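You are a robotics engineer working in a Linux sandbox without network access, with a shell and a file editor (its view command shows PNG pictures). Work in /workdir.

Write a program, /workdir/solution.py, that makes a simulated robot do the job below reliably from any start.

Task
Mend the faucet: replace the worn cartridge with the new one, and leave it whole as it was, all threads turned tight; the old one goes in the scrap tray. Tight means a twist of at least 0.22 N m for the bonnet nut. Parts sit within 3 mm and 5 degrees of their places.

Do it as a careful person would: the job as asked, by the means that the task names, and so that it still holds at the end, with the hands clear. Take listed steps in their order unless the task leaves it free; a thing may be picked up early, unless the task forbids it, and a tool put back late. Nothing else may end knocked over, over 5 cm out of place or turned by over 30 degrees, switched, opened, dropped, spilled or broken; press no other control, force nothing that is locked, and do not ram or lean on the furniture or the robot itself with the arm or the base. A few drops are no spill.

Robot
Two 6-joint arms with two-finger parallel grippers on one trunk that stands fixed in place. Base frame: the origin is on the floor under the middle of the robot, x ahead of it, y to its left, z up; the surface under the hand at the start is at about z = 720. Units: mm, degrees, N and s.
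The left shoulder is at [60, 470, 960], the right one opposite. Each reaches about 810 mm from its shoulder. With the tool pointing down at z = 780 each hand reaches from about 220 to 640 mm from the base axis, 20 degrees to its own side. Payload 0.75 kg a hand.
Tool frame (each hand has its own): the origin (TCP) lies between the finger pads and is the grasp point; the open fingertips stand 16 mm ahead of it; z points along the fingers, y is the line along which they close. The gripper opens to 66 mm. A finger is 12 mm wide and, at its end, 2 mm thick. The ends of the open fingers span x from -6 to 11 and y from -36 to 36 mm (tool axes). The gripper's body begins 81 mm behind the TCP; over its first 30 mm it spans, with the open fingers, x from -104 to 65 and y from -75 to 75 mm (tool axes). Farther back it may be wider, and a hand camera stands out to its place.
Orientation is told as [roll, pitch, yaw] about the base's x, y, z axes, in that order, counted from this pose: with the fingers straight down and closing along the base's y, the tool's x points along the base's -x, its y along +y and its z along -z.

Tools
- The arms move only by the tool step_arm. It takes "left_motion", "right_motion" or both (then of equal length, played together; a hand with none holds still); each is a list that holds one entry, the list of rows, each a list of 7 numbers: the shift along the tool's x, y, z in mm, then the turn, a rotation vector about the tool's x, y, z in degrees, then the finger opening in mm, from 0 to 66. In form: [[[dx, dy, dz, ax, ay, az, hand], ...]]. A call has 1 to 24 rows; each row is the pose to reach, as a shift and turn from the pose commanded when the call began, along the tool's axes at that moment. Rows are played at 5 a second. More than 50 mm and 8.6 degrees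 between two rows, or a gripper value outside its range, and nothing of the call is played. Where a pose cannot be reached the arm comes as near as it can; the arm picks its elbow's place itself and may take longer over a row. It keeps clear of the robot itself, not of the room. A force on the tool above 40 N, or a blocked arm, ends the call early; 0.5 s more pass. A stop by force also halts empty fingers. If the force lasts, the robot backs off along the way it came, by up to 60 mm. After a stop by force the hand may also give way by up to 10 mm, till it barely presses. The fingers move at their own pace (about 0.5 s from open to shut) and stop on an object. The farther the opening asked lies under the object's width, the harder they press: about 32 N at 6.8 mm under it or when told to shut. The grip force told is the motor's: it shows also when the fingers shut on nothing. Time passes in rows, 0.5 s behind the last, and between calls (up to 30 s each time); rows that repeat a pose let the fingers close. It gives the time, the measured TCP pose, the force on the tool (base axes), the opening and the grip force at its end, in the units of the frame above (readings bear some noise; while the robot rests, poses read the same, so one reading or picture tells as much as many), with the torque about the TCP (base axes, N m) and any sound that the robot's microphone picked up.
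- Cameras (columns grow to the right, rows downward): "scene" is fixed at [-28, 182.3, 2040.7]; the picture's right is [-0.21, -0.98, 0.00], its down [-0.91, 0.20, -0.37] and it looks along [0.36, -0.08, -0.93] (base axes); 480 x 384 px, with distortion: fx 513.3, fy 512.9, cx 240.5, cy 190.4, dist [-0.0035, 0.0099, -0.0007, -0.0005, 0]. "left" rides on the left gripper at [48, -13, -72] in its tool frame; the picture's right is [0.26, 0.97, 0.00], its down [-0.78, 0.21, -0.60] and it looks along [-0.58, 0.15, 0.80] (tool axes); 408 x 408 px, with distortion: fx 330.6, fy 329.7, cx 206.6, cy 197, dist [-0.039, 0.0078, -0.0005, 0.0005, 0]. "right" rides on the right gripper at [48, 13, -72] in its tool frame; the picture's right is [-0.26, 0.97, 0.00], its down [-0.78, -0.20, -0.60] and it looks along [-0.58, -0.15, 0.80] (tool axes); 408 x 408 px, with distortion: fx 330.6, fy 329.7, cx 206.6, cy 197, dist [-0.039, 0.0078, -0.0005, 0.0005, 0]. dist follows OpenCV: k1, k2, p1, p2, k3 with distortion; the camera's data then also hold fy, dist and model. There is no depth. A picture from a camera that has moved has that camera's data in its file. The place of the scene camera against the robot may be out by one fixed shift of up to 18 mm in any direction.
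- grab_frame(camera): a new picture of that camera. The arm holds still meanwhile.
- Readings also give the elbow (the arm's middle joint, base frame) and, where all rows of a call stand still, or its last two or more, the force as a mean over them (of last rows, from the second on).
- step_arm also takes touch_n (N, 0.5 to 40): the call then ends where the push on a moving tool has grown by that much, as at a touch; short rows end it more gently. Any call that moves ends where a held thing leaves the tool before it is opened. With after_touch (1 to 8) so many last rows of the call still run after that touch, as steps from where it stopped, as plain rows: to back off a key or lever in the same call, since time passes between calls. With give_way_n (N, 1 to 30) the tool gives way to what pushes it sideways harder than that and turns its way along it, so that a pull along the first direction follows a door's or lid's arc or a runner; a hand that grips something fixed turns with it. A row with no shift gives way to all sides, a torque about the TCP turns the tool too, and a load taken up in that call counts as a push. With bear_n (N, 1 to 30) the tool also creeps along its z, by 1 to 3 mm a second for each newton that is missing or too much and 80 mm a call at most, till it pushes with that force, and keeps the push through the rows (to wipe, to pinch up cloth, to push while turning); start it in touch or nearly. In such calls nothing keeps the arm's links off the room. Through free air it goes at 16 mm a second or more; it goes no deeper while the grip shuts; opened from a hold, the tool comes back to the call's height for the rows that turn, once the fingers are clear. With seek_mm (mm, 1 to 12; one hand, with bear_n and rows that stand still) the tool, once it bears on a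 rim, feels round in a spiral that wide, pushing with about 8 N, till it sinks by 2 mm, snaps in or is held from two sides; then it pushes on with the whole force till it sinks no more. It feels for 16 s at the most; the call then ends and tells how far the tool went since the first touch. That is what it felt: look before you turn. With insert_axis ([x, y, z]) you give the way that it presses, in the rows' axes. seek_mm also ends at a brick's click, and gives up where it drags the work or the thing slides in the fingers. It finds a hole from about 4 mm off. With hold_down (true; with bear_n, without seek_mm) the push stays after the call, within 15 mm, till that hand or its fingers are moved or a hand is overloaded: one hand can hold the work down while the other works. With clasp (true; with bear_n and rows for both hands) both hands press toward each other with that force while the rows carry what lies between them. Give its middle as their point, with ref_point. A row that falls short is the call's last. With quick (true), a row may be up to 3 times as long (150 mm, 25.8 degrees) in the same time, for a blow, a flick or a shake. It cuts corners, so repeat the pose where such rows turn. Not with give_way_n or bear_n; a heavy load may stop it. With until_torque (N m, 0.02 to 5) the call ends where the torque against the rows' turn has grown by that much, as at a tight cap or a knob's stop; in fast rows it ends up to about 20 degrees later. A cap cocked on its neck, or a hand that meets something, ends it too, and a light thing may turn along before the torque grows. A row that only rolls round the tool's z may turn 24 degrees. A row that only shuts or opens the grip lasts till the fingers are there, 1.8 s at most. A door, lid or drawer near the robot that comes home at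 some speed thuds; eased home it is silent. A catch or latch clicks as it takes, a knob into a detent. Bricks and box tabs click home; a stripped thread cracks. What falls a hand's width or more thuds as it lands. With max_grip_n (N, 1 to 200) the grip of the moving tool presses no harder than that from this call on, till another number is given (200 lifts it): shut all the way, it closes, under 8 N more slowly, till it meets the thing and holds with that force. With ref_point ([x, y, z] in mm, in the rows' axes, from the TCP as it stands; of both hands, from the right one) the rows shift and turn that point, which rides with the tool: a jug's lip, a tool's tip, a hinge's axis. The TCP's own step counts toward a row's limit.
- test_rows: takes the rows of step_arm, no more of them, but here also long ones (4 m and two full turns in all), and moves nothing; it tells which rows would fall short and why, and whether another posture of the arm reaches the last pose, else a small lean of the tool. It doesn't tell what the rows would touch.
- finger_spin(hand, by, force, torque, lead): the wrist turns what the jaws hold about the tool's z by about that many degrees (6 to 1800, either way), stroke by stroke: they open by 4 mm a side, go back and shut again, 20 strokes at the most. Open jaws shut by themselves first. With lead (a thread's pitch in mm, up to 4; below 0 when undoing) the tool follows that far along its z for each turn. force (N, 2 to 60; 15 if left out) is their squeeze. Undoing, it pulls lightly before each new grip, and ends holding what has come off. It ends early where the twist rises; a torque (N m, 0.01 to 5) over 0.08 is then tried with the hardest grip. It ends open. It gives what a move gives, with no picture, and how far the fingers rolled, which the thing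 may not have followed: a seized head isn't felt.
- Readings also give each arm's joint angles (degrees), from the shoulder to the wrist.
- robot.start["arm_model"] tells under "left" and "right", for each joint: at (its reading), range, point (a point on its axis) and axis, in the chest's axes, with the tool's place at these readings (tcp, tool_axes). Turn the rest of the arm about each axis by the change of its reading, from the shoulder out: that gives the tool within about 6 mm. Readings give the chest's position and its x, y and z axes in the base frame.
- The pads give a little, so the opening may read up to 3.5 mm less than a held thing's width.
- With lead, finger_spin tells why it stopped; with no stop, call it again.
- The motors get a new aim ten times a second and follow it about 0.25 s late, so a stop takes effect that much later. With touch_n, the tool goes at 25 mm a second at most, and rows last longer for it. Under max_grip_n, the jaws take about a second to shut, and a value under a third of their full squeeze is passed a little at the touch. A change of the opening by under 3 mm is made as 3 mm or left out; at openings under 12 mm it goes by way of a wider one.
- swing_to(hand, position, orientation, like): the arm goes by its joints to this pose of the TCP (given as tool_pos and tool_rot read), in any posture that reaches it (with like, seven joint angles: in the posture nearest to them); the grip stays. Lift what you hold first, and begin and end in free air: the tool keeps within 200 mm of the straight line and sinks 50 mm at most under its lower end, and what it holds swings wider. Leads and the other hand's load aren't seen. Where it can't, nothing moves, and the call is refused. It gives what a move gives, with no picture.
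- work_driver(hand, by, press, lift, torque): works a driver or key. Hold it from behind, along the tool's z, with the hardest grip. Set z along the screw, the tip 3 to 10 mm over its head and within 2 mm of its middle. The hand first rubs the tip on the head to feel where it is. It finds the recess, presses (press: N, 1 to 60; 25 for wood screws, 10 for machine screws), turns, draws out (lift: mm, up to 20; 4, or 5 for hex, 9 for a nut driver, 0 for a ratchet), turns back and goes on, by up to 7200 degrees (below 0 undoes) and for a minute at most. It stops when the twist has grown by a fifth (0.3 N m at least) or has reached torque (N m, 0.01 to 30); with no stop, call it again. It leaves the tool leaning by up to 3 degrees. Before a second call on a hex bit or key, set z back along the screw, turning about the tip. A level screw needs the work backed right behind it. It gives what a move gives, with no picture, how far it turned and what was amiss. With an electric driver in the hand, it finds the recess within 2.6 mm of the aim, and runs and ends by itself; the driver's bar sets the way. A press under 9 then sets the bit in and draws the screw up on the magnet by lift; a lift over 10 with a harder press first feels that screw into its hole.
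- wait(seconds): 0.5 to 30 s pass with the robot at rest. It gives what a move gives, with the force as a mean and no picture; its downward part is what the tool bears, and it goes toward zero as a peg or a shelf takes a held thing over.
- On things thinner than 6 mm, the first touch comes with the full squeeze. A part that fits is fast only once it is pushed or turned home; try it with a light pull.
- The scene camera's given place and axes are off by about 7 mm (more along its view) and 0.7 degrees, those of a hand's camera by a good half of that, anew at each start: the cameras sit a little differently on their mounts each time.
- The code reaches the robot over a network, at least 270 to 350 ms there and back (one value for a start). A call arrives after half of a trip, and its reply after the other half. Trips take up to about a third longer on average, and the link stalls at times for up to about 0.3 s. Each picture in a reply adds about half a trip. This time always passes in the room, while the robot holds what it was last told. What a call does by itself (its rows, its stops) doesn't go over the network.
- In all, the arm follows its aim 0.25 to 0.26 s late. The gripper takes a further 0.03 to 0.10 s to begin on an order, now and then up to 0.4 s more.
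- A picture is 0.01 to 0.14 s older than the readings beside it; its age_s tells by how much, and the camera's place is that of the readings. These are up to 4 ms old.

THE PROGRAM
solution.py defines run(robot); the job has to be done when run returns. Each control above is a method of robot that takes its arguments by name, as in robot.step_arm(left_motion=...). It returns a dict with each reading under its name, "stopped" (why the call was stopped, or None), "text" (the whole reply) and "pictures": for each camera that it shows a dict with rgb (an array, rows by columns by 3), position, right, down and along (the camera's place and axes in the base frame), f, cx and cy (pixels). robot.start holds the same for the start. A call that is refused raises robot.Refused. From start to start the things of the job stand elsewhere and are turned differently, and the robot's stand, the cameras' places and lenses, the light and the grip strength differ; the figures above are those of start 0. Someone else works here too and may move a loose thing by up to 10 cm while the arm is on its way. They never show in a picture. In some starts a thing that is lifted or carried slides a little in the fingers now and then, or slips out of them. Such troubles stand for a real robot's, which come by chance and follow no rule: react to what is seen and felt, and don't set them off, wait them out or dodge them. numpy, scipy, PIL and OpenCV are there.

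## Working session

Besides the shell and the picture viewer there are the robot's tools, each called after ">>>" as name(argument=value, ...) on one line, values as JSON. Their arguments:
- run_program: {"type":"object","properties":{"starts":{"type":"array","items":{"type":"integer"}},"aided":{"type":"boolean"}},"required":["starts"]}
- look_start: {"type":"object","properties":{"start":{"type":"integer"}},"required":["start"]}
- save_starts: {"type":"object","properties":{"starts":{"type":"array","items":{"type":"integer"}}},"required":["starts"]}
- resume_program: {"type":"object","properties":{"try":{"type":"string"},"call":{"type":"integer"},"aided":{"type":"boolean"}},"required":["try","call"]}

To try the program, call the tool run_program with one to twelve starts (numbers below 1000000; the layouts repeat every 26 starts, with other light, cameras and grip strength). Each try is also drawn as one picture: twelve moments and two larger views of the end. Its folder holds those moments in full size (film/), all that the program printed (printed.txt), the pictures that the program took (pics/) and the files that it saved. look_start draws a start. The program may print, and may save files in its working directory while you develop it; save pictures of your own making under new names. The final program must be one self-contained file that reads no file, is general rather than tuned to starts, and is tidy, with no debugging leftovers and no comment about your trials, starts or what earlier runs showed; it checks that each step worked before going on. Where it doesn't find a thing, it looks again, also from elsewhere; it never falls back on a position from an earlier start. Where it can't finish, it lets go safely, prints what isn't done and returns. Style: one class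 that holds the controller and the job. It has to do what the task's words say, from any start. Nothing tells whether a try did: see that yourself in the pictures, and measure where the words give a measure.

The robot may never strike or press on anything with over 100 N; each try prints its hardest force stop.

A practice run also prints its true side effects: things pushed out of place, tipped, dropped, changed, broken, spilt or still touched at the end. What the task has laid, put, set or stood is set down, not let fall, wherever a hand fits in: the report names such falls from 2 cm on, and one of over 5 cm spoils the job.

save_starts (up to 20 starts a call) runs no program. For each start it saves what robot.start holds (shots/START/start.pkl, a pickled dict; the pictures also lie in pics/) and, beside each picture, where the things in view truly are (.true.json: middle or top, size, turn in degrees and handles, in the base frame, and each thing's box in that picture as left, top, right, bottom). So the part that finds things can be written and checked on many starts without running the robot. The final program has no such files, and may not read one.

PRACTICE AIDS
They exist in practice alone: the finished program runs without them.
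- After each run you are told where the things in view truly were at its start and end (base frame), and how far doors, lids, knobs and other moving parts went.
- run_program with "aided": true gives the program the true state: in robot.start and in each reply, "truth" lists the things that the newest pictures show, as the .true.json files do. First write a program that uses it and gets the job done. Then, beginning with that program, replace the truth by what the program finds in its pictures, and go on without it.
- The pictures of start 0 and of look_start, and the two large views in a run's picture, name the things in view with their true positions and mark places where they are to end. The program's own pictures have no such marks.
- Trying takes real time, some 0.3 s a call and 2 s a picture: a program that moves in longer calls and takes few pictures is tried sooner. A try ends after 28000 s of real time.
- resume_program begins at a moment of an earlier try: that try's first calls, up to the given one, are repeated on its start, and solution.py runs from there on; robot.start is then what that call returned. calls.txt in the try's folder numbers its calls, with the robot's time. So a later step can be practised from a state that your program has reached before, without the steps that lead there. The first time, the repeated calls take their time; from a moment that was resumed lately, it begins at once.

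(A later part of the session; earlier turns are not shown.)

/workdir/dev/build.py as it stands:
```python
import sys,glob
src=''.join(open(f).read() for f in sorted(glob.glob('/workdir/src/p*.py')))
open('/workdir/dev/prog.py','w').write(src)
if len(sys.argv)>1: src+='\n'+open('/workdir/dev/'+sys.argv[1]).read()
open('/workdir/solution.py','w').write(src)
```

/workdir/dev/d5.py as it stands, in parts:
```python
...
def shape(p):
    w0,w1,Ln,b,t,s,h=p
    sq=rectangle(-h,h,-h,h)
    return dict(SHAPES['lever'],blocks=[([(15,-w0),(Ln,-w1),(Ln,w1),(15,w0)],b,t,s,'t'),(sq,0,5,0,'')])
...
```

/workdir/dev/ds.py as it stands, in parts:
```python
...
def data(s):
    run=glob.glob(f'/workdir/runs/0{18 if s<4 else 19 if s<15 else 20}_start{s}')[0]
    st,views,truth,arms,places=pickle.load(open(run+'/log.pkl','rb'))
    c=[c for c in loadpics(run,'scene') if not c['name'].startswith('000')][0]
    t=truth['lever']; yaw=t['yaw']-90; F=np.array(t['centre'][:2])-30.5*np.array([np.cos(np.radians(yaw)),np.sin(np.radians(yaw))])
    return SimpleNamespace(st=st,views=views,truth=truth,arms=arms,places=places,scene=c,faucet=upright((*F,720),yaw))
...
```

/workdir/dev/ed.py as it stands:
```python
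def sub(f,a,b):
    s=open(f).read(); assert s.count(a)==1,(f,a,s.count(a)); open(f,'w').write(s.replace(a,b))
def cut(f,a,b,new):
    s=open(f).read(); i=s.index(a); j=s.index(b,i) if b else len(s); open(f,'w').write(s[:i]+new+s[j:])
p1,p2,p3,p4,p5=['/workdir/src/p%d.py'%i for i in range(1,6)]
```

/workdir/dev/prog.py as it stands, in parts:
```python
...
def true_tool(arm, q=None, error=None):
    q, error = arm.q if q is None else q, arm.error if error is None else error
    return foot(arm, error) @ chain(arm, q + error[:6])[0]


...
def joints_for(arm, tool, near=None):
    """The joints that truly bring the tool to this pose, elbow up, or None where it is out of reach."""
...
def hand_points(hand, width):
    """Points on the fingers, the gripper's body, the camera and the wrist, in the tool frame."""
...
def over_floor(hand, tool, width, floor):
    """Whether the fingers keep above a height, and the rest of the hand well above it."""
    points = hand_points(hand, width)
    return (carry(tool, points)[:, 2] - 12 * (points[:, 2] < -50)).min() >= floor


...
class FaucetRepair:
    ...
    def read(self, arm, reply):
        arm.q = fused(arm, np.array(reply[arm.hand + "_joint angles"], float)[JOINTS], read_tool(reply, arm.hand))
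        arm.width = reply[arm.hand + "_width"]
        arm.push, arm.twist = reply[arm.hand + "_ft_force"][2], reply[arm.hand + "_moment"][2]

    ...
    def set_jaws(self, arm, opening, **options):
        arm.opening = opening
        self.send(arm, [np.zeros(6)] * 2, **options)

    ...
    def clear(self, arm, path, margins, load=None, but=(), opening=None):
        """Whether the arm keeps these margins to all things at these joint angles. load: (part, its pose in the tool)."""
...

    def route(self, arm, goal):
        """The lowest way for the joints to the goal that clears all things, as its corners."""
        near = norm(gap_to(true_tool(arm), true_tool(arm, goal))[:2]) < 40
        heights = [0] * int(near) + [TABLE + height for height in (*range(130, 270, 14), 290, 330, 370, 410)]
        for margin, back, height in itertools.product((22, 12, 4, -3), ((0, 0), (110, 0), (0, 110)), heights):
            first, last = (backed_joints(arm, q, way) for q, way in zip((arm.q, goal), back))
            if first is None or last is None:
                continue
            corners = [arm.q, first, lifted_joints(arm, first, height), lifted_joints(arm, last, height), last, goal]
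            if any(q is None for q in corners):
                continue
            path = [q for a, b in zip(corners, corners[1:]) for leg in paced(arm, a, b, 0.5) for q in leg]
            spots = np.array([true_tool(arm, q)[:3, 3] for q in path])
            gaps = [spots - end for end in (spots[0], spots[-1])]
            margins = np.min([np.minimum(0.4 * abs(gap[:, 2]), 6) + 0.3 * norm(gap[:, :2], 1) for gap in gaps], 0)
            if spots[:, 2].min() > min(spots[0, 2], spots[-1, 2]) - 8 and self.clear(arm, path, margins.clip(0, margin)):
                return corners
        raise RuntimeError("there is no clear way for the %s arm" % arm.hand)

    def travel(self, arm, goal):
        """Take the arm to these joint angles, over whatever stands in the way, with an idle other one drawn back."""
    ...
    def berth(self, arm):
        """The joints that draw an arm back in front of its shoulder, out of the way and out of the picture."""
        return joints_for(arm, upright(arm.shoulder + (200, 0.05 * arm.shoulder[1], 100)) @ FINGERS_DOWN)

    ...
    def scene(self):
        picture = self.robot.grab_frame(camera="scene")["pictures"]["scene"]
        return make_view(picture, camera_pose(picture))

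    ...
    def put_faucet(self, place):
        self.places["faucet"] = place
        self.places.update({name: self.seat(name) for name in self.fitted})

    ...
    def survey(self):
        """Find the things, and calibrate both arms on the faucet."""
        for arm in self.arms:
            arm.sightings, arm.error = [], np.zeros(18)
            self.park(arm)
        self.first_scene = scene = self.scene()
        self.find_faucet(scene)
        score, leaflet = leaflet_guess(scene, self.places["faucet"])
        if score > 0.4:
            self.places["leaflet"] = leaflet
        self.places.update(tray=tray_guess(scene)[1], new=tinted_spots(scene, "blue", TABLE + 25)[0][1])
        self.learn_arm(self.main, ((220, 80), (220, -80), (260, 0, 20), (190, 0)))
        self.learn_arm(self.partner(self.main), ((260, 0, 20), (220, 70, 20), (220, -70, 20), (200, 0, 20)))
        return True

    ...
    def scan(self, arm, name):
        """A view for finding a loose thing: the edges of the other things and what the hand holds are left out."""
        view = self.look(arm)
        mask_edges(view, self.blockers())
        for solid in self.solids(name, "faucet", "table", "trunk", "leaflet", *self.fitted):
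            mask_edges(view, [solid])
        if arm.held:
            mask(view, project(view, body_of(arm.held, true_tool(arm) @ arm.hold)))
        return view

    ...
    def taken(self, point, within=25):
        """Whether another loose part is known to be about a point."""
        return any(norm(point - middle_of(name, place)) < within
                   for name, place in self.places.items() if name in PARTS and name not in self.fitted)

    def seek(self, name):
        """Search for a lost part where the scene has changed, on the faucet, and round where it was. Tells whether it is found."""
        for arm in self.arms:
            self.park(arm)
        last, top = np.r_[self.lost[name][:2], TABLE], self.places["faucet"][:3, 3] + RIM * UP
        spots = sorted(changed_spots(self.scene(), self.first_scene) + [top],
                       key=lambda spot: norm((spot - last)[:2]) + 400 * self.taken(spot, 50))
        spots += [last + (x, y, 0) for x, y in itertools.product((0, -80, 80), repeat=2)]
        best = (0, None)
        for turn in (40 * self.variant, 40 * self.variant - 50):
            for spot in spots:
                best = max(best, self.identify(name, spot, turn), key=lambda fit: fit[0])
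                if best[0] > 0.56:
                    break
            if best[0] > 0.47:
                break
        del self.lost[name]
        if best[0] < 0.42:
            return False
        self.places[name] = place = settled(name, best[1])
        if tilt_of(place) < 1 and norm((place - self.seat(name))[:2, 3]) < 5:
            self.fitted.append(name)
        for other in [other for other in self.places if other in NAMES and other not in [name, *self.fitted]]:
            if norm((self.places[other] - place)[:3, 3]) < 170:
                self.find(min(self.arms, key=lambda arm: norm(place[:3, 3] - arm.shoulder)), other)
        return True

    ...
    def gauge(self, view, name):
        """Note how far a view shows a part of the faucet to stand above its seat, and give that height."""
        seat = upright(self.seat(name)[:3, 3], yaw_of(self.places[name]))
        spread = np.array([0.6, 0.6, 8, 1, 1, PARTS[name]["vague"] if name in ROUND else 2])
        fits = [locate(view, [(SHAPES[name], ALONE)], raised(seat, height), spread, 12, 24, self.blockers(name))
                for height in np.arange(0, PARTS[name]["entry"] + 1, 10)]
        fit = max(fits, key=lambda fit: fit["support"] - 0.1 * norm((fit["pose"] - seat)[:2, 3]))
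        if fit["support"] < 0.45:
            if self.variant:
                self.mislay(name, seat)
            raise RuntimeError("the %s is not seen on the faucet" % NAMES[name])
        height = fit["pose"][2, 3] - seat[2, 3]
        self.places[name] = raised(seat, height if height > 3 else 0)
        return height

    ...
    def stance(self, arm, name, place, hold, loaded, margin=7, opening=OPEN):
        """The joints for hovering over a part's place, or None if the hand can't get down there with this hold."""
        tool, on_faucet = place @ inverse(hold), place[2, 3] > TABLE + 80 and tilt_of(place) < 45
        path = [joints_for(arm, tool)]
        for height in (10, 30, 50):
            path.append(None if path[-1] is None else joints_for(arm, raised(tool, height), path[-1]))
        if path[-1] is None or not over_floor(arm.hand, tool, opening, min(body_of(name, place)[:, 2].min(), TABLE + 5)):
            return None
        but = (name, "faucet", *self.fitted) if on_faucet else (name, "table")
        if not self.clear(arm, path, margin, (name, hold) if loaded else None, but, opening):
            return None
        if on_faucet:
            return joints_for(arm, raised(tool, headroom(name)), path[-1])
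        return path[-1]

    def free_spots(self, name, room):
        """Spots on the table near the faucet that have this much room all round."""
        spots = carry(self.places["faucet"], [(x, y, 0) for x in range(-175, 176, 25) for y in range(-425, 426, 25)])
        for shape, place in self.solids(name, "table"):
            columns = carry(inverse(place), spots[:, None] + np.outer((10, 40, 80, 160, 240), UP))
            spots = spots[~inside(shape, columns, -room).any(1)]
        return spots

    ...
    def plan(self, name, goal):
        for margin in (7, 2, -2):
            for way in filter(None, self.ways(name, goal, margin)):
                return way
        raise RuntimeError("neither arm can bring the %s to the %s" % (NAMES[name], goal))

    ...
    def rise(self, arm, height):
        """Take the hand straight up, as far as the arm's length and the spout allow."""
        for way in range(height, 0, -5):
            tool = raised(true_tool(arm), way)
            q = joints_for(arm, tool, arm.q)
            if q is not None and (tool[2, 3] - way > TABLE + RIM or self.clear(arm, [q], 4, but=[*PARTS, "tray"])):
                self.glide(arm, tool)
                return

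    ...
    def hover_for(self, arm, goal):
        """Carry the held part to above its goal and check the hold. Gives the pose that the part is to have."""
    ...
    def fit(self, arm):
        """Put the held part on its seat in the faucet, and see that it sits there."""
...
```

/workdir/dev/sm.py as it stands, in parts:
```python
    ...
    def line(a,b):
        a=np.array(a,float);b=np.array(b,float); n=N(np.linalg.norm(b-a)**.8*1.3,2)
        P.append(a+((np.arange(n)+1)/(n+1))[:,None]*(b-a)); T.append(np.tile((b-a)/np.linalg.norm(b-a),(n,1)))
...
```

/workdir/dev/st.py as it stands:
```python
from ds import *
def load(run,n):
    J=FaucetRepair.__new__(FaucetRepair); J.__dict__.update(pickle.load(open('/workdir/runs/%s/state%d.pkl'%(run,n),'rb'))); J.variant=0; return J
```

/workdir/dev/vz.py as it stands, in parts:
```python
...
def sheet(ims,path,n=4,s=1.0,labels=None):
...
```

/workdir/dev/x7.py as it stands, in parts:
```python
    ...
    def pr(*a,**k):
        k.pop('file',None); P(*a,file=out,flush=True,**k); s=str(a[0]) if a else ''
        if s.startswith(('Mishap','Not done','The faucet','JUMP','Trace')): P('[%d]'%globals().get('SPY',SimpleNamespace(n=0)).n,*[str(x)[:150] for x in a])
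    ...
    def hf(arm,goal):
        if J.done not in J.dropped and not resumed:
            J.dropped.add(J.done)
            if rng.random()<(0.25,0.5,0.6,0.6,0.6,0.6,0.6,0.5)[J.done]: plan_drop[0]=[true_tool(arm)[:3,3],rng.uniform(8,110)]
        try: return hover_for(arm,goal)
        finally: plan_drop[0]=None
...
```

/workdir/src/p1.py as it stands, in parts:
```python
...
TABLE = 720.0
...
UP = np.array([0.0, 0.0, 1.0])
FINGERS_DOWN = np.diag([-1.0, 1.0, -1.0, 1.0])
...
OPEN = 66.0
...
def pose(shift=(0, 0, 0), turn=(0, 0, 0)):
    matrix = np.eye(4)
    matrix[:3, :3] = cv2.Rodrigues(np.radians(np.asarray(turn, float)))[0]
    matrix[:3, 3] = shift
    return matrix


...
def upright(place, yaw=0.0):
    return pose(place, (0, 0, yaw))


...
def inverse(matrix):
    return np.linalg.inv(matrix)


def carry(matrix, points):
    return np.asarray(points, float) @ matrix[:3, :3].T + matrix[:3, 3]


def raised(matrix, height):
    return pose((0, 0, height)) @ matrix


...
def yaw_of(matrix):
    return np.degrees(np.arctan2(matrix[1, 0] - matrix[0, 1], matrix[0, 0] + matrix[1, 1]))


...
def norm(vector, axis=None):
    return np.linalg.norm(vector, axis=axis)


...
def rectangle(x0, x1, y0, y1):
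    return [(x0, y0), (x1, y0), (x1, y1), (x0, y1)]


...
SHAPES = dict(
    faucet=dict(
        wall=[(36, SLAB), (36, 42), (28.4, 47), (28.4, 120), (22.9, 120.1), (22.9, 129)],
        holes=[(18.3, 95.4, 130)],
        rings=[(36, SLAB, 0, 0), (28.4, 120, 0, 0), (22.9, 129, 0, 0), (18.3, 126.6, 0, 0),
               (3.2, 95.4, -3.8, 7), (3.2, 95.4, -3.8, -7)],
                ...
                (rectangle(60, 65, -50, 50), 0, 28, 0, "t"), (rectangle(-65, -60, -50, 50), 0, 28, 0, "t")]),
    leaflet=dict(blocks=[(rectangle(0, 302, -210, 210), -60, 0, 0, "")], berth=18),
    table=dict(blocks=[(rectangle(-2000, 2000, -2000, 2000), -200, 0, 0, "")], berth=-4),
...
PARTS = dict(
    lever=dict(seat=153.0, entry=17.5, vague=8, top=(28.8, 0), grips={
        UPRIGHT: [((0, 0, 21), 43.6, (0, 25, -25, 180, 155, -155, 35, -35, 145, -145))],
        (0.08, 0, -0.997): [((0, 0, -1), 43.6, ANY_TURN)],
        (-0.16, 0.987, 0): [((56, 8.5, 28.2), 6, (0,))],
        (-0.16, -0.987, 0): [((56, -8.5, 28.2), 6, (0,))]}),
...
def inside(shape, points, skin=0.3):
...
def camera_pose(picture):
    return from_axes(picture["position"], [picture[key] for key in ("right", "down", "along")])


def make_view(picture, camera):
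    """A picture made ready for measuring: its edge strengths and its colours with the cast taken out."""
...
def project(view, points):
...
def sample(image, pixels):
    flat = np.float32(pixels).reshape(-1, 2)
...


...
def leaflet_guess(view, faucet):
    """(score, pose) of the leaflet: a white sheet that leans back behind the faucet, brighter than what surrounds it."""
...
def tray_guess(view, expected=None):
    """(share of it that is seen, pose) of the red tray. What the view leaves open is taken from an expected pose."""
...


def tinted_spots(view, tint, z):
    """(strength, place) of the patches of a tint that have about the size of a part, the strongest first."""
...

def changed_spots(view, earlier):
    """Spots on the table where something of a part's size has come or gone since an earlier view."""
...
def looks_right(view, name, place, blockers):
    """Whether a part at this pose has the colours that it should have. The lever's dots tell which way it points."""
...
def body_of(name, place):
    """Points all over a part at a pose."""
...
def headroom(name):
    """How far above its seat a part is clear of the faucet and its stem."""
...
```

View /workdir/runs/038_start42/film.png

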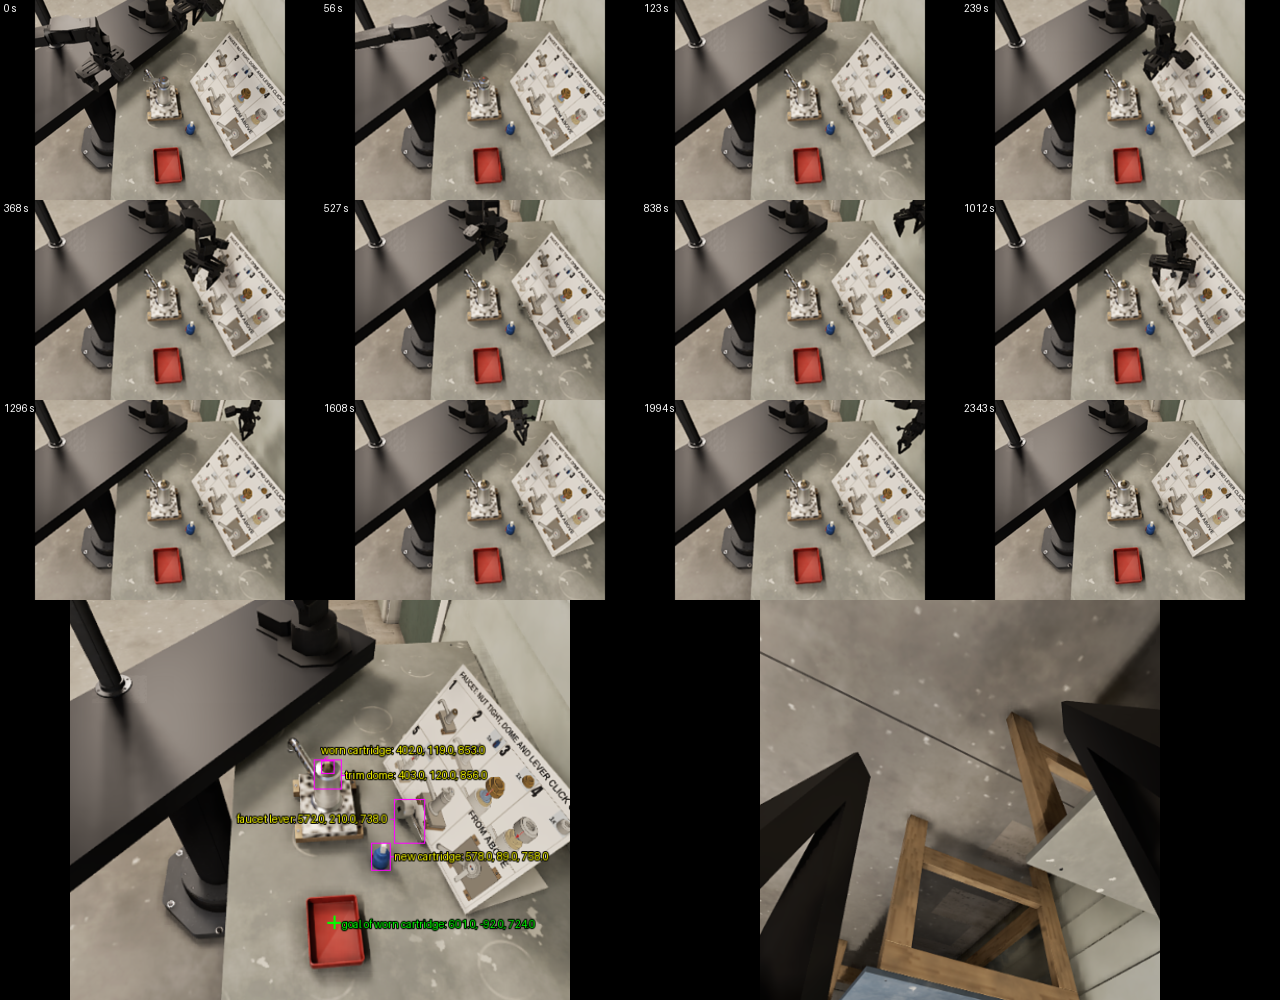

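```bash
cd /workdir/runs/038_start42; wc -l calls.txt; sed -n 40,110p calls.txt | cut -c1-170
```

```text
564 calls.txt
40 103.8 s step_arm
41 105.2 s step_arm
42 106.3 s swing_to
43 108.1 s step_arm
44 108.5 s grab_frame
45 111.1 s step_arm
46 114.2 s step_arm
47 115.8 s step_arm
48 117.0 s swing_to
49 119.5 s step_arm
50 123.5 s step_arm
51 123.9 s grab_frame
52 128.2 s step_arm
53 132.1 s step_arm
54 132.5 s grab_frame
55 161.1 s step_arm
56 165.0 s step_arm
57 165.4 s grab_frame
58 182.3 s step_arm
59 182.7 s grab_frame
60 189.4 s step_arm
61 189.8 s grab_frame
62 196.1 s step_arm
63 196.5 s grab_frame
64 206.2 s step_arm
65 209.9 s step_arm
66 210.4 s grab_frame
67 222.3 s step_arm
68 224.4 s step_arm
69 224.8 s grab_frame
70 239.4 s step_arm
71 239.9 s grab_frame
72 248.9 s grab_frame
73 254.2 s step_arm
74 254.5 s grab_frame
75 259.8 s step_arm
76 260.2 s grab_frame
77 271.0 s step_arm
78 274.5 s step_arm
79 274.9 s grab_frame
80 286.6 s step_arm
81 290.1 s step_arm
82 290.6 s grab_frame
83 300.7 s step_arm
84 304.2 s step_arm
85 304.6 s grab_frame
86 312.9 s grab_frame
87 317.9 s step_arm
88 318.5 s grab_frame
89 322.8 s step_arm
90 326.9 s step_arm
91 327.2 s grab_frame
92 337.3 s step_arm
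93 340.6 s step_arm
94 341.0 s grab_frame
95 352.8 s step_arm
96 353.2 s grab_frame
97 368.2 s step_arm
98 368.8 s grab_frame
99 377.5 s grab_frame
100 381.7 s step_arm
101 385.7 s step_arm
102 386.1 s grab_frame
103 388.1 s step_arm
104 390.6 s step_arm
105 395.6 s step_arm
106 396.0 s grab_frame
107 401.1 s step_arm
108 405.8 s step_arm
109 406.2 s grab_frame
110 417.9 s step_arm
```

```bash
cd /workdir/dev; export PYTHONPATH=.:$PYTHONPATH; cat > /tmp/t.py <<'E'
from st import *
ims=[]
for s in range(0,26):
    d=data(s); w=make_view(d.scene,camera_pose(d.scene))
    G=np.stack(np.meshgrid(np.arange(-800,400,5.),np.arange(-900,900,5.),indexing='ij'),-1); G=np.dstack([G,np.zeros(G.shape[:2])])
    im=sample(d.scene['rgb'],project(w,carry(d.faucet,G))).copy()
    for x in (-600,-400,-200,0,200): cv2.line(im,(0,(x+800)//5),(6,(x+800)//5),(0,255,0),1)
    cv2.rectangle(im,((-450+900)//5,(-330+800)//5),((450+900)//5,(150+800)//5),(0,255,0),1)
    cv2.putText(im,'%d y%.0f'%(s,yaw_of(d.faucet)),(3,14),0,.45,(255,255,0),1)
    ims.append(im)
sheet(ims[:20],'/workdir/v/tab.png',4,1)
E
python /tmp/t.py
```

```text
(no output)
```

View /workdir/v/tab.png

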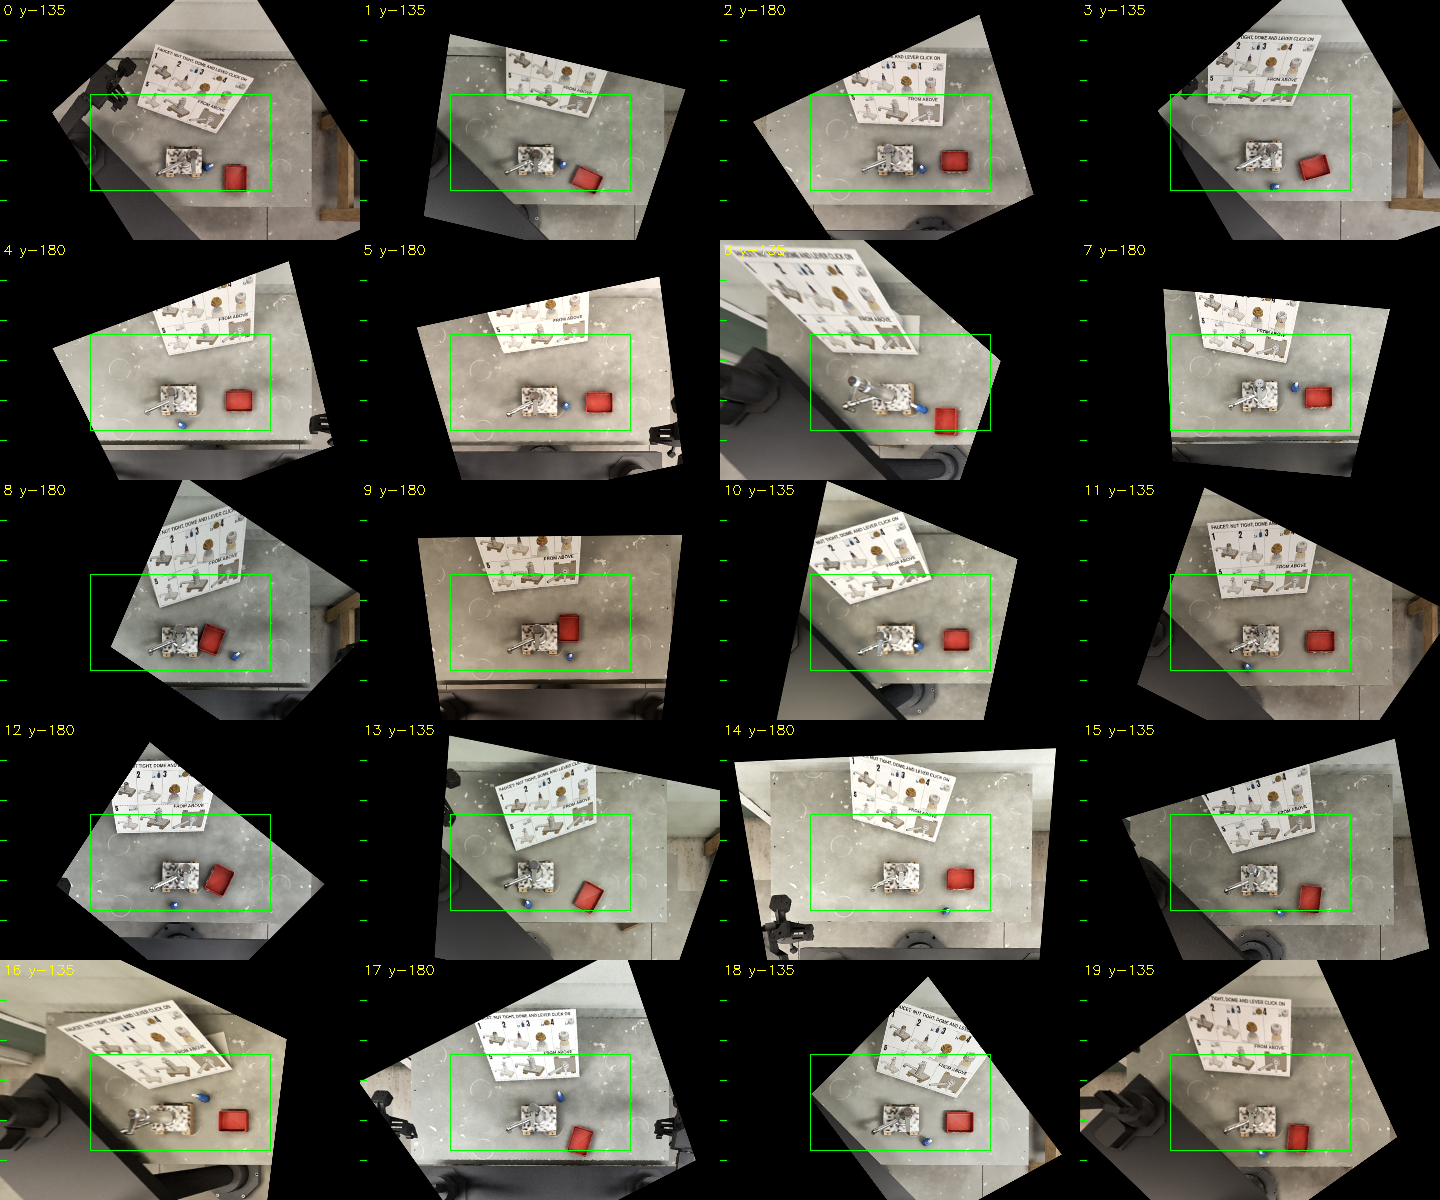

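```bash
cd /workdir/dev; export PYTHONPATH=.:$PYTHONPATH; cat > /tmp/e.py <<'E'
from ed import *
sub(p1,'leaflet=dict(blocks=[(rectangle(0, 302, -210, 210), -60, 0, 0, "")], berth=18),','''leaflet=dict(blocks=[(rectangle(0, 302, -210, 210), -260, 0, 0, "")], berth=18),
    wall=dict(blocks=[(rectangle(-900, -540, -2000, 2000), -200, 2000, 0, "")], berth=30),''')
sub(p4,'''        self.places["faucet"] = place
''','''        self.places.update(faucet=place, wall=place)
''')
sub(p4,'"faucet", "table", "trunk", "leaflet", *self.fitted','"faucet", "table", "trunk", "leaflet", "wall", *self.fitted')
sub(p4,'''        spots = sorted(changed_spots(self.scene(), self.first_scene) + [top],
                       key=lambda spot: norm((spot - last)[:2]) + 400 * self.taken(spot, 50))
        spots += [last + (x, y, 0) for x, y in itertools.product((0, -80, 80), repeat=2)]
''','''        spots = sorted(changed_spots(self.scene(), self.first_scene) + [top],
                       key=lambda spot: norm((spot - last)[:2]) + 400 * self.taken(spot, 50))
        spots += [last + (x, y, 0) for x, y in itertools.product((0, -80, 80), repeat=2)]
        spots = [spot for spot in spots if inside(WORKTOP, carry(inverse(self.places["faucet"]), spot))]
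''')
sub(p1,'''PERCH = ''','''WORKTOP = dict(blocks=[(rectangle(-420, 230, -650, 650), -9, 200, 0, "")])  # where a lost part is looked for
PERCH = ''')
cut(p4,'        path = [joints_for(arm, tool)]\n','    def free_spots','''        load, path = (name, hold) if loaded else None, [joints_for(arm, tool)]
        for height in (10, 30, self.past_leaflet(arm, tool, 50, (name, hold))):
            path.append(None if path[-1] is None else joints_for(arm, raised(tool, height), path[-1]))
        if path[-1] is None or not over_floor(arm.hand, tool, opening, min(body_of(name, place)[:, 2].min(), TABLE + 5)):
            return None
        but = (name, "faucet", *self.fitted) if on_faucet else (name, "table")
        if not (self.clear(arm, path, margin, load, but, opening)
                and (margin >= -2 or self.clear(arm, path, -2, load, (*but, "leaflet"), opening))):
            return None
        return joints_for(arm, raised(tool, headroom(name)), path[-1]) if on_faucet else path[-1]

''')
sub(p4,'''        """The joints for hovering over a part's place, or None if the hand can't get down there with this hold."""''',
'''        """The joints for hovering over a part's place, or None if the hand can't get down there with this hold.

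        A margin under -2 only takes from the berth of the leaflet, whose place is known just roughly.
        """''')
sub(p4,'for margin in (7, 2, -2):','for margin in (7, 2, -2, -9, -16, -23, -30):')
sub(p3,'''    def route(self''','''    def past_leaflet(self, arm, tool, height, load):
        """The least height, from this one on, that takes the hand from a pose out of the leaning leaflet's berth."""
        if "leaflet" in self.places:
            points = carry(tool, np.vstack([hand_points(arm.hand, OPEN), *([body_of(*load)] if load else [])]))
            while height < 150 and inside(SHAPES["leaflet"], carry(inverse(self.places["leaflet"]), points + height * UP), -22).any():
                height += 10
        return height

    def route(self''')
sub(p5,'''        for way in range(height, 0, -5):
''','''        for way in range(self.past_leaflet(arm, true_tool(arm), height, arm.held and (arm.held, arm.hold)), 0, -5):
''')
sub(p5,'but=[*PARTS, "tray"])','but=[*PARTS, "tray", "leaflet"])')
sub(p4,'''        if fit["support"] < 0.45:
            if self.variant:''','''        if fit["support"] < 0.45 or (name == "lever" and not looks_right(view, name, fit["pose"], ())):
            if self.variant:''')
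E
python /tmp/e.py; python build.py; time python tp.py | grep -c FAIL;  python build.py x4.py
```

```text
0
real	2m43.791s
user	2m43.171s
sys	0m1.024s
```

>>> run_program(starts=[42,51], aided=true)

```text
start 42: the program ran to its end; ended at 963 s after 441 calls; force stops 0; side effects: none; picture: runs/040_start42/film.png
truly, at the start (base frame, mm): new cartridge middle [578.0, 89.0, 758.0], turned -58.0 degrees; trim dome middle [403.0, 120.0, 856.0], turned -45.0 degrees; faucet lever middle [381.0, 98.0, 892.0], turned -45.0 degrees; scrap tray top [601.0, -92.0, 724.0], turned -45.0 degrees; faucet leaflet middle [641.0, 292.0, 853.0], turned -31.0 degrees; scrap tray middle [601.0, -92.0, 734.0], turned -45.0 degrees
truly, at the end (base frame, mm): trim dome middle [403.0, 120.0, 856.0], turned -68.0 degrees; faucet lever middle [381.0, 99.0, 892.0], turned -45.0 degrees; worn cartridge middle [593.0, -98.0, 763.0], turned -55.0 degrees; scrap tray top [601.0, -92.0, 724.0], turned -45.0 degrees
[240] Mishap: the new cartridge can't be put in place as it is held
[441] The faucet is mended, and the worn cartridge is in the scrap tray.

start 51: the program ran to its end; ended at 819 s after 396 calls; force stops 0; side effects: none; picture: runs/040_start51/film.png
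truly, at the start (base frame, mm): new cartridge middle [413.0, 52.0, 758.0], turned 25.0 degrees; trim dome middle [520.0, 150.0, 856.0], turned -90.0 degrees; faucet lever middle [489.0, 150.0, 892.0], turned -90.0 degrees; scrap tray top [510.0, -140.0, 724.0], turned -90.0 degrees; scrap tray middle [510.0, -140.0, 734.0], turned -90.0 degrees
truly, at the end (base frame, mm): trim dome middle [520.0, 150.0, 856.0], turned -131.0 degrees; faucet lever middle [489.0, 150.0, 892.0], turned -91.0 degrees; worn cartridge middle [509.0, -141.0, 763.0], turned -54.0 degrees; scrap tray top [510.0, -140.0, 724.0], turned -90.0 degrees
[5] Mishap: the faucet is not to be seen
[396] The faucet is mended, and the worn cartridge is in the scrap tray.
```

```bash
cd /workdir/dev; export PYTHONPATH=.:$PYTHONPATH; head -12 ../runs/040_start51/calls.txt; head -12 ../runs/040_start42/calls.txt; head -12 ../runs/039_start51/calls.txt; awk '/^ *(22[5-9]|23[0-9]|24[0-9]|25[0-9])-|=== state 2/' ../runs/040_start42/trace.txt | cut -c1-220; cat x7.py
```

```text
1 0.9 s swing_to
2 4.5 s step_arm
3 5.6 s swing_to
4 11.2 s step_arm
5 11.5 s grab_frame
6 23.5 s grab_frame
7 28.3 s step_arm
8 28.7 s grab_frame
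9 34.4 s step_arm
10 34.8 s grab_frame
11 40.0 s step_arm
12 44.7 s step_arm
1 0.9 s swing_to
2 4.6 s step_arm
3 5.8 s swing_to
4 10.5 s step_arm
5 10.9 s grab_frame
6 15.5 s step_arm
7 15.8 s grab_frame
8 21.6 s step_arm
9 22.0 s grab_frame
10 27.4 s step_arm
11 32.1 s step_arm
12 32.5 s grab_frame
1 0.9 s swing_to
2 4.5 s step_arm
3 5.6 s swing_to
4 11.2 s step_arm
5 11.5 s grab_frame
6 16.2 s step_arm
7 16.5 s grab_frame
8 22.2 s step_arm
9 22.6 s grab_frame
10 28.1 s step_arm
11 32.7 s step_arm
12 33.0 s grab_frame
=== state 25 ('lever', 'table')
=== state 222 ('new', 'faucet')
 227-228 t534 sight l new False | est-true [ 13.45 -13.00   0.30] yaw 0/-148 tilt 0/0
 230-231 t540 sight l new True | est-true [ 0.62  5.79 -0.23] yaw -147/-148 tilt 0/0
 231-231 t540 plan  ('new', 'faucet') left tool [ 578.15   98.17  787.98] tilt 18 -> [ 245.62   69.04   90.00]
 233-234 t548 sight l new True | est-true [ 0.60  5.33 -0.69] yaw -148/-148 tilt 0/0
 237-238 t556 grip l w 9.0 hold [-18.91   0.00 -65.81 -14.57  14.52 -89.16]
 239-240 t559 check_hold l w 8.8 hold [-18.25   0.33 -65.51 -14.35  14.92 -89.22] | est-true [ 1.09  5.41 -0.96] yaw -148/-149 tilt 0/0
 241-242 t562 check_hold l w 8.8 hold [-18.28   0.23 -65.52 -14.50  14.85 -89.27] | est-true [ 1.29  5.45 -0.55] yaw -147/-148 tilt 1/1
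 246-257 t589 bear l most 3 left 23.8 off [ 0.90 -1.82 24.07 -0.52 -0.33  0.21]
 240-259 t593 free_hands  
=== state 259 ('new', 'faucet')
 259-259 t593 plan  ('new', 'faucet') left tool [ 315.65  244.17  793.11] tilt 0 -> faucet
exec(open('/workdir/dev/hy.py').read())
def run(robot):
    import builtins
    out=open('trace.txt','w'); P=builtins.print
    def pr(*a,**k):
        k.pop('file',None); P(*a,file=out,flush=True,**k); s=str(a[0]) if a else ''
        if s.startswith(('Mishap','Not done','The faucet','JUMP','Trace')): P('[%d]'%globals().get('SPY',SimpleNamespace(n=0)).n,*[str(x)[:150] for x in a])
    globals()['print']=pr
    J,r,resumed=begin(robot); globals()['SPY']=r; r.arms=J.arms
    trace(J,r,'bear draw grip check_hold sight gauge plan enter sweep nip_up press_home free_hands identify seek hand_over'.split()); record(J,r)
    rng=np.random.default_rng(int(abs(robot.start['left_tool_pos'][0])*10+abs(robot.start['right_tool_pos'][1])*1000)); J.dropped=getattr(J,'dropped',set()); plan_drop=[None]
    hover_for=J.hover_for; follow=J.follow
    def hf(arm,goal):
        if J.done not in J.dropped and not resumed:
            J.dropped.add(J.done)
            if rng.random()<(0.25,0.5,0.6,0.6,0.6,0.6,0.6,0.5)[J.done]: plan_drop[0]=[true_tool(arm)[:3,3],rng.uniform(8,110)]
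        try: return hover_for(arm,goal)
        finally: plan_drop[0]=None
    def fo(arm,path):
        if plan_drop[0] and arm.held:
            far=[norm(true_tool(arm,q)[:3,3]-plan_drop[0][0])>plan_drop[0][1] for q in path]
            if any(far):
                plan_drop[0]=None; follow(arm,path[:far.index(True)+1]); P('[%d] DROP'%r.n,arm.held,np.int32(true_tool(arm)[:3,3])); pr('DROP')
                J.set_jaws(arm,OPEN); J.set_jaws(arm,0)
        return follow(arm,path)
    J.hover_for=hf; J.follow=fo
    seek=J.seek
    def sk(name):
        save(J,r,'seek'); o=seek(name); t=r.truth[name]; P('[%d] seek'%r.n,name,o,np.int32(t['centre']),t['tilt'],o and '%.0f'%tilt_of(J.places[name])); return o
    J.seek=sk
    persist=J.persist; bring=J.bring; J.done=getattr(J,'done',0); skip=[J.done]
    def b(*a):
        save(J,r,a)
        try: return bring(*a)
        except (RuntimeError,robot.Refused): raise
        except Exception: pr('Trace',traceback.format_exc()[-150:]); P(traceback.format_exc(),file=out); raise
    def p(step,*a):
        if resumed and step==J.survey: return True
        if a and skip[0]: skip[0]-=1; return True
        o=persist(step,*a); J.done+=bool(a); return o
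    J.persist=p; J.bring=b
    J.work()
    pickle.dump(r.log,open('log.pkl','wb')); pickle.dump(r.views,open('views.pkl','wb'))
```

```bash
cd /workdir/dev; export PYTHONPATH=.:$PYTHONPATH; cat > /tmp/e.py <<'E'
from ed import *
sub(p4,'''        self.places.update(faucet=place, wall=place)
''','''        self.places["faucet"] = place
''')
sub(p4,'''        self.places.update(tray=tray_guess(scene)[1], new=tinted_spots(scene, "blue", TABLE + 25)[0][1])
''','''        self.places.update(wall=self.places["faucet"], tray=tray_guess(scene)[1],
                           new=tinted_spots(scene, "blue", TABLE + 25)[0][1])
''')
s=open('x7.py').read()
a=s.index("    def hf(arm,goal):"); b=s.index("    J.hover_for=hf")
s=s[:a]+'''    def hf(arm,goal):
        if J.done not in J.dropped and not resumed and 'leaflet' in J.places and rng.random()<0.5:
            J.dropped.add(J.done); L=J.places['leaflet']; front=L[:3,2]*(1,1,0); front/=norm(front); held=FINGERS_DOWN@arm.hold
            for _ in range(200):
                spot=carry(L,(0,rng.uniform(-200,200),0))+front*rng.uniform(12,35)+rng.uniform(50,75)*UP
                place=upright(spot,rng.uniform(0,360))@pose(turn=(*rng.uniform(-25,25,2),0))
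                q=joints_for(arm,place@inverse(arm.hold))
                if q is not None and J.clear(arm,[q],3) and norm((spot-arm.shoulder)[:2])<570:
                    J.travel(arm,q); P('[%d] DROP'%r.n,arm.held,np.int32(spot)); pr('DROP'); J.set_jaws(arm,OPEN); J.set_jaws(arm,0)
        return hover_for(arm,goal)
    fo=follow
'''+s[b:]
open('x8.py','w').write(s)
E
python /tmp/e.py; python build.py x8.py; cat > /tmp/t.py <<'E'
from st import *
for s in range(26):
    d=data(s); w=make_view(d.scene,camera_pose(d.scene)); sc,L=leaflet_guess(w,d.faucet)
    dist=[min(norm(carry(L,(0,y,0))[:2]-(60,sy)) for y in range(-200,201,20)) for sy in (470,-470)]
    print(s,'%.2f'%sc,np.int32(L[:2,3]),np.int32(dist),end=' | ')
E
python /tmp/t.py
```

```text
0 0.92 [ 534  285] [ 392  797] | 1 0.94 [ 607  279] [ 439  877] | 2 0.88 [ 697  150] [ 659  754] | 3 0.76 [ 562  358] [ 370  931] | 4 0.82 [ 685 -101] [ 702  678] | 5 0.86 [685 -73] [ 687  686] | 6 0.75 [ 483  369] [ 284  898] | 7 0.88 [ 645  122] [ 634  680] | 8 0.91 [645 -45] [ 616  688] | 9 0.91 [ 685   74] [ 635  732] | 10 0.81 [ 545  318] [ 313  923] | 11 0.91 [ 573  268] [ 371  892] | 12 0.80 [ 711  204] [ 654  805] | 13 0.83 [ 613  288] [ 385  926] | 14 0.76 [ 769  182] [ 759  801] | 15 0.90 [ 656  271] [ 434  939] | 16 0.83 [ 590  228] [ 384  870] | 17 0.93 [ 629   66] [ 595  670] | 18 0.75 [ 585  188] [ 446  781] | 19 0.93 [ 522  330] [ 329  883] | 20 0.93 [ 590  183] [ 425  823] | 21 0.80 [ 745   70] [ 714  765] | 22 0.93 [685 -61] [ 681  689] | 23 0.86 [ 718  251] [ 516  976] | 24 0.90 [ 517  290] [ 375  789] | 25 0.86 [ 777  150] [ 677  879] | 
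```

>>> run_program(starts=[0,3,16,18], aided=true)

```text
start 0: the program ran to its end; ended at 1639 s after 703 calls; force stops 1, the hardest at 40 N; side effects: none; picture: runs/041_start0/film.png
truly, at the start (base frame, mm): new cartridge middle [472.0, 15.0, 758.0], turned 68.0 degrees; trim dome middle [403.0, 120.0, 856.0], turned -45.0 degrees; faucet lever middle [381.0, 98.0, 892.0], turned -45.0 degrees; scrap tray top [529.0, -123.0, 724.0], turned 45.0 degrees; scrap tray middle [529.0, -123.0, 734.0], turned 45.0 degrees; faucet leaflet middle [621.0, 336.0, 853.0], turned -64.0 degrees
truly, at the end (base frame, mm): trim dome middle [403.0, 120.0, 856.0], turned -113.0 degrees; faucet lever middle [381.0, 98.0, 892.0], turned -45.0 degrees; worn cartridge middle [517.0, -133.0, 763.0], turned -55.0 degrees; scrap tray top [529.0, -123.0, 724.0], turned 45.0 degrees
[46] DROP lever [ 424  445  793]
[48] Mishap: the lever has slipped out of the fingers
[61] seek lever True [ 358  571  737] 90 90
[180] DROP nut [ 488  320  777]
[182] Mishap: the bonnet nut has slipped out of the fingers
[196] seek nut True [ 488  327  731] 180 180
[331] Mishap: the new cartridge can't be put in place as it is held
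[362] DROP new [ 452  410  794]
[364] Mishap: the new cartridge has slipped out of the fingers
[376] seek new True [ 455  411  759] 0 0
[490] DROP nut [ 442  403  773]
[492] Mishap: the bonnet nut has slipped out of the fingers
[506] seek nut True [ 428  402  731] 0 0
[703] The faucet is mended, and the worn cartridge is in the scrap tray.

start 3: the program ran to its end; ended at 1605 s after 717 calls; force stops 0; side effects: none; picture: runs/041_start3/film.png
truly, at the start (base frame, mm): new cartridge middle [335.0, -27.0, 758.0], turned -76.0 degrees; trim dome middle [403.0, 120.0, 856.0], turned -45.0 degrees; faucet lever middle [381.0, 98.0, 892.0], turned -45.0 degrees; scrap tray top [542.0, -99.0, 724.0], turned 151.0 degrees; scrap tray middle [542.0, -99.0, 734.0], turned 151.0 degrees; faucet leaflet middle [610.0, 411.0, 853.0], turned -47.0 degrees
truly, at the end (base frame, mm): trim dome middle [403.0, 120.0, 856.0], turned -9.0 degrees; faucet lever middle [381.0, 98.0, 892.0], turned -45.0 degrees; worn cartridge middle [542.0, -97.0, 763.0], turned -53.0 degrees; scrap tray top [542.0, -99.0, 724.0], turned 151.0 degrees; faucet leaflet middle [610.0, 412.0, 853.0], turned -47.0 degrees
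[76] DROP dome [ 509  385  779]
[78] Mishap: the dome has slipped out of the fingers
[88] seek dome True [ 444  311  736] 180 180
[281] DROP new [ 492  406  775]
[283] Mishap: the new cartridge has slipped out of the fingers
[298] seek new True [ 405  365  736] 90 90
[344] Mishap: the new cartridge has slipped out of the fingers
[359] seek new True [ 542 -264  759] 0 0
[549] DROP dome [ 472  405  779]
[551] Mishap: the dome has slipped out of the fingers
[564] seek dome True [ 462  402  749] 34 34
[575] Mishap: the dome has slipped out of the fingers
[587] seek dome True [ 419  362  736] 180 180
[717] The faucet is mended, and the worn cartridge is in the scrap tray.

start 16: the program ran to its end; ended at 506 s after 156 calls; force stops 0; side effects: none; picture: runs/041_start16/film.png
truly, at the start (base frame, mm): new cartridge middle [578.0, 89.0, 758.0], turned -58.0 degrees; trim dome middle [403.0, 120.0, 856.0], turned -45.0 degrees; faucet lever middle [381.0, 98.0, 892.0], turned -45.0 degrees; scrap tray top [601.0, -92.0, 724.0], turned -45.0 degrees; faucet leaflet middle [641.0, 292.0, 853.0], turned -31.0 degrees
truly, at the end (base frame, mm): new cartridge middle [578.0, 89.0, 758.0], turned -58.0 degrees; bonnet nut middle [479.0, 250.0, 731.0], turned 23.0 degrees; trim dome middle [333.0, 262.0, 736.0], turned -37.0 degrees; faucet lever middle [382.0, 346.0, 739.0], turned -122.0 degrees; worn cartridge middle [402.0, 120.0, 854.0], turned -45.0 degrees; scrap tray top [601.0, -92.0, 724.0], turned -45.0 degrees; faucet leaflet middle [654.0, 312.0, 853.0], turned -37.0 degrees; scrap tray middle [601.0, -92.0, 734.0], turned -45.0 degrees
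[46] JUMP leaflet 45 [641.0, 292.0, 853.0] -> [654.0, 312.0, 853.0] tilt 0
[46] Mishap: the lever has slipped out of the fingers
[64] seek lever True [ 382  346  739] 0 0
[136] DROP nut [ 468  271  774]
[138] Mishap: the bonnet nut has slipped out of the fingers
[139] Mishap: there is no clear way for the left arm
[140] Mishap: there is no clear way for the left arm
[141] Mishap: there is no clear way for the left arm
[142] Mishap: there is no clear way for the left arm
[143] Mishap: there is no clear way for the left arm
[144] Mishap: there is no clear way for the left arm
[145] Mishap: there is no clear way for the left arm
[146] Mishap: there is no clear way for the left arm
[147] Mishap: there is no clear way for the left arm
[147] Not done: the bonnet nut is not brought to the table.
[147] Not done: the worn cartridge is not brought to the tray.
[147] Not done: the new cartridge is not brought to the faucet.
[147] Not done: the bonnet nut is not brought to the faucet.
[147] Not done: the dome is not brought to the faucet.
[147] Not done: the lever is not brought to the faucet.
[147] Mishap: there is no clear way for the left arm
[148] Mishap: there is no clear way for the left arm
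[149] Mishap: there is no clear way for the left arm
[150] Mishap: there is no clear way for the left arm
[151] Mishap: there is no clear way for the left arm
[152] Mishap: there is no clear way for the left arm
[153] Mishap: there is no clear way for the left arm
[154] Mishap: there is no clear way for the left arm
[155] Mishap: there is no clear way for the left arm
[156] Mishap: there is no clear way for the left arm
[156] Not done: the hands are not clear.

start 18: the program ran to its end; ended at 639 s after 217 calls; force stops 0; side effects: none; picture: runs/041_start18/film.png
truly, at the start (base frame, mm): new cartridge middle [417.0, -48.0, 758.0], turned -73.0 degrees; trim dome middle [403.0, 120.0, 856.0], turned -45.0 degrees; faucet lever middle [381.0, 98.0, 892.0], turned -45.0 degrees; scrap tray top [601.0, -92.0, 724.0], turned -45.0 degrees; scrap tray middle [601.0, -92.0, 734.0], turned -45.0 degrees
truly, at the end (base frame, mm): new cartridge middle [417.0, -48.0, 758.0], turned -73.0 degrees; bonnet nut middle [403.0, 120.0, 852.0], turned -45.0 degrees; trim dome middle [523.0, 302.0, 749.0], turned 143.0 degrees; faucet lever middle [447.0, -152.0, 739.0], turned -144.0 degrees; worn cartridge middle [402.0, 119.0, 853.0], turned -45.0 degrees; scrap tray top [601.0, -92.0, 724.0], turned -45.0 degrees; faucet leaflet middle [672.0, 234.0, 853.0], turned -63.0 degrees; scrap tray middle [601.0, -92.0, 734.0], turned -45.0 degrees
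[47] DROP lever [ 527  263  785]
[49] Mishap: the lever has slipped out of the fingers
[60] seek lever True [ 575  171  734] 175 175
[87] Mishap: the other hand can't take the lever as it is held
[116] Mishap: the other hand can't take the lever as it is held
[197] DROP dome [ 516  258  782]
[199] Mishap: the dome has slipped out of the fingers
[200] Mishap: there is no clear way for the left arm
[201] Mishap: there is no clear way for the left arm
[202] Mishap: there is no clear way for the left arm
[203] Mishap: there is no clear way for the left arm
[204] Mishap: there is no clear way for the left arm
[205] Mishap: there is no clear way for the left arm
[206] Mishap: there is no clear way for the left arm
[207] Mishap: there is no clear way for the left arm
[208] Mishap: there is no clear way for the left arm
[208] Not done: the dome is not brought to the table.
[208] Not done: the bonnet nut is not brought to the table.
[208] Not done: the worn cartridge is not brought to the tray.
[208] Not done: the new cartridge is not brought to the faucet.
[208] Not done: the bonnet nut is not brought to the faucet.
[208] Not done: the dome is not brought to the faucet.
[208] Not done: the lever is not brought to the faucet.
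[208] Mishap: there is no clear way for the left arm
[209] Mishap: there is no clear way for the left arm
[210] Mishap: there is no clear way for the left arm
[211] Mishap: there is no clear way for the left arm
[212] Mishap: there is no clear way for the left arm
[213] Mishap: there is no clear way for the left arm
[214] Mishap: there is no clear way for the left arm
[215] Mishap: there is no clear way for the left arm
[216] Mishap: there is no clear way for the left arm
[217] Mishap: there is no clear way for the left arm
[217] Not done: the hands are not clear.
```

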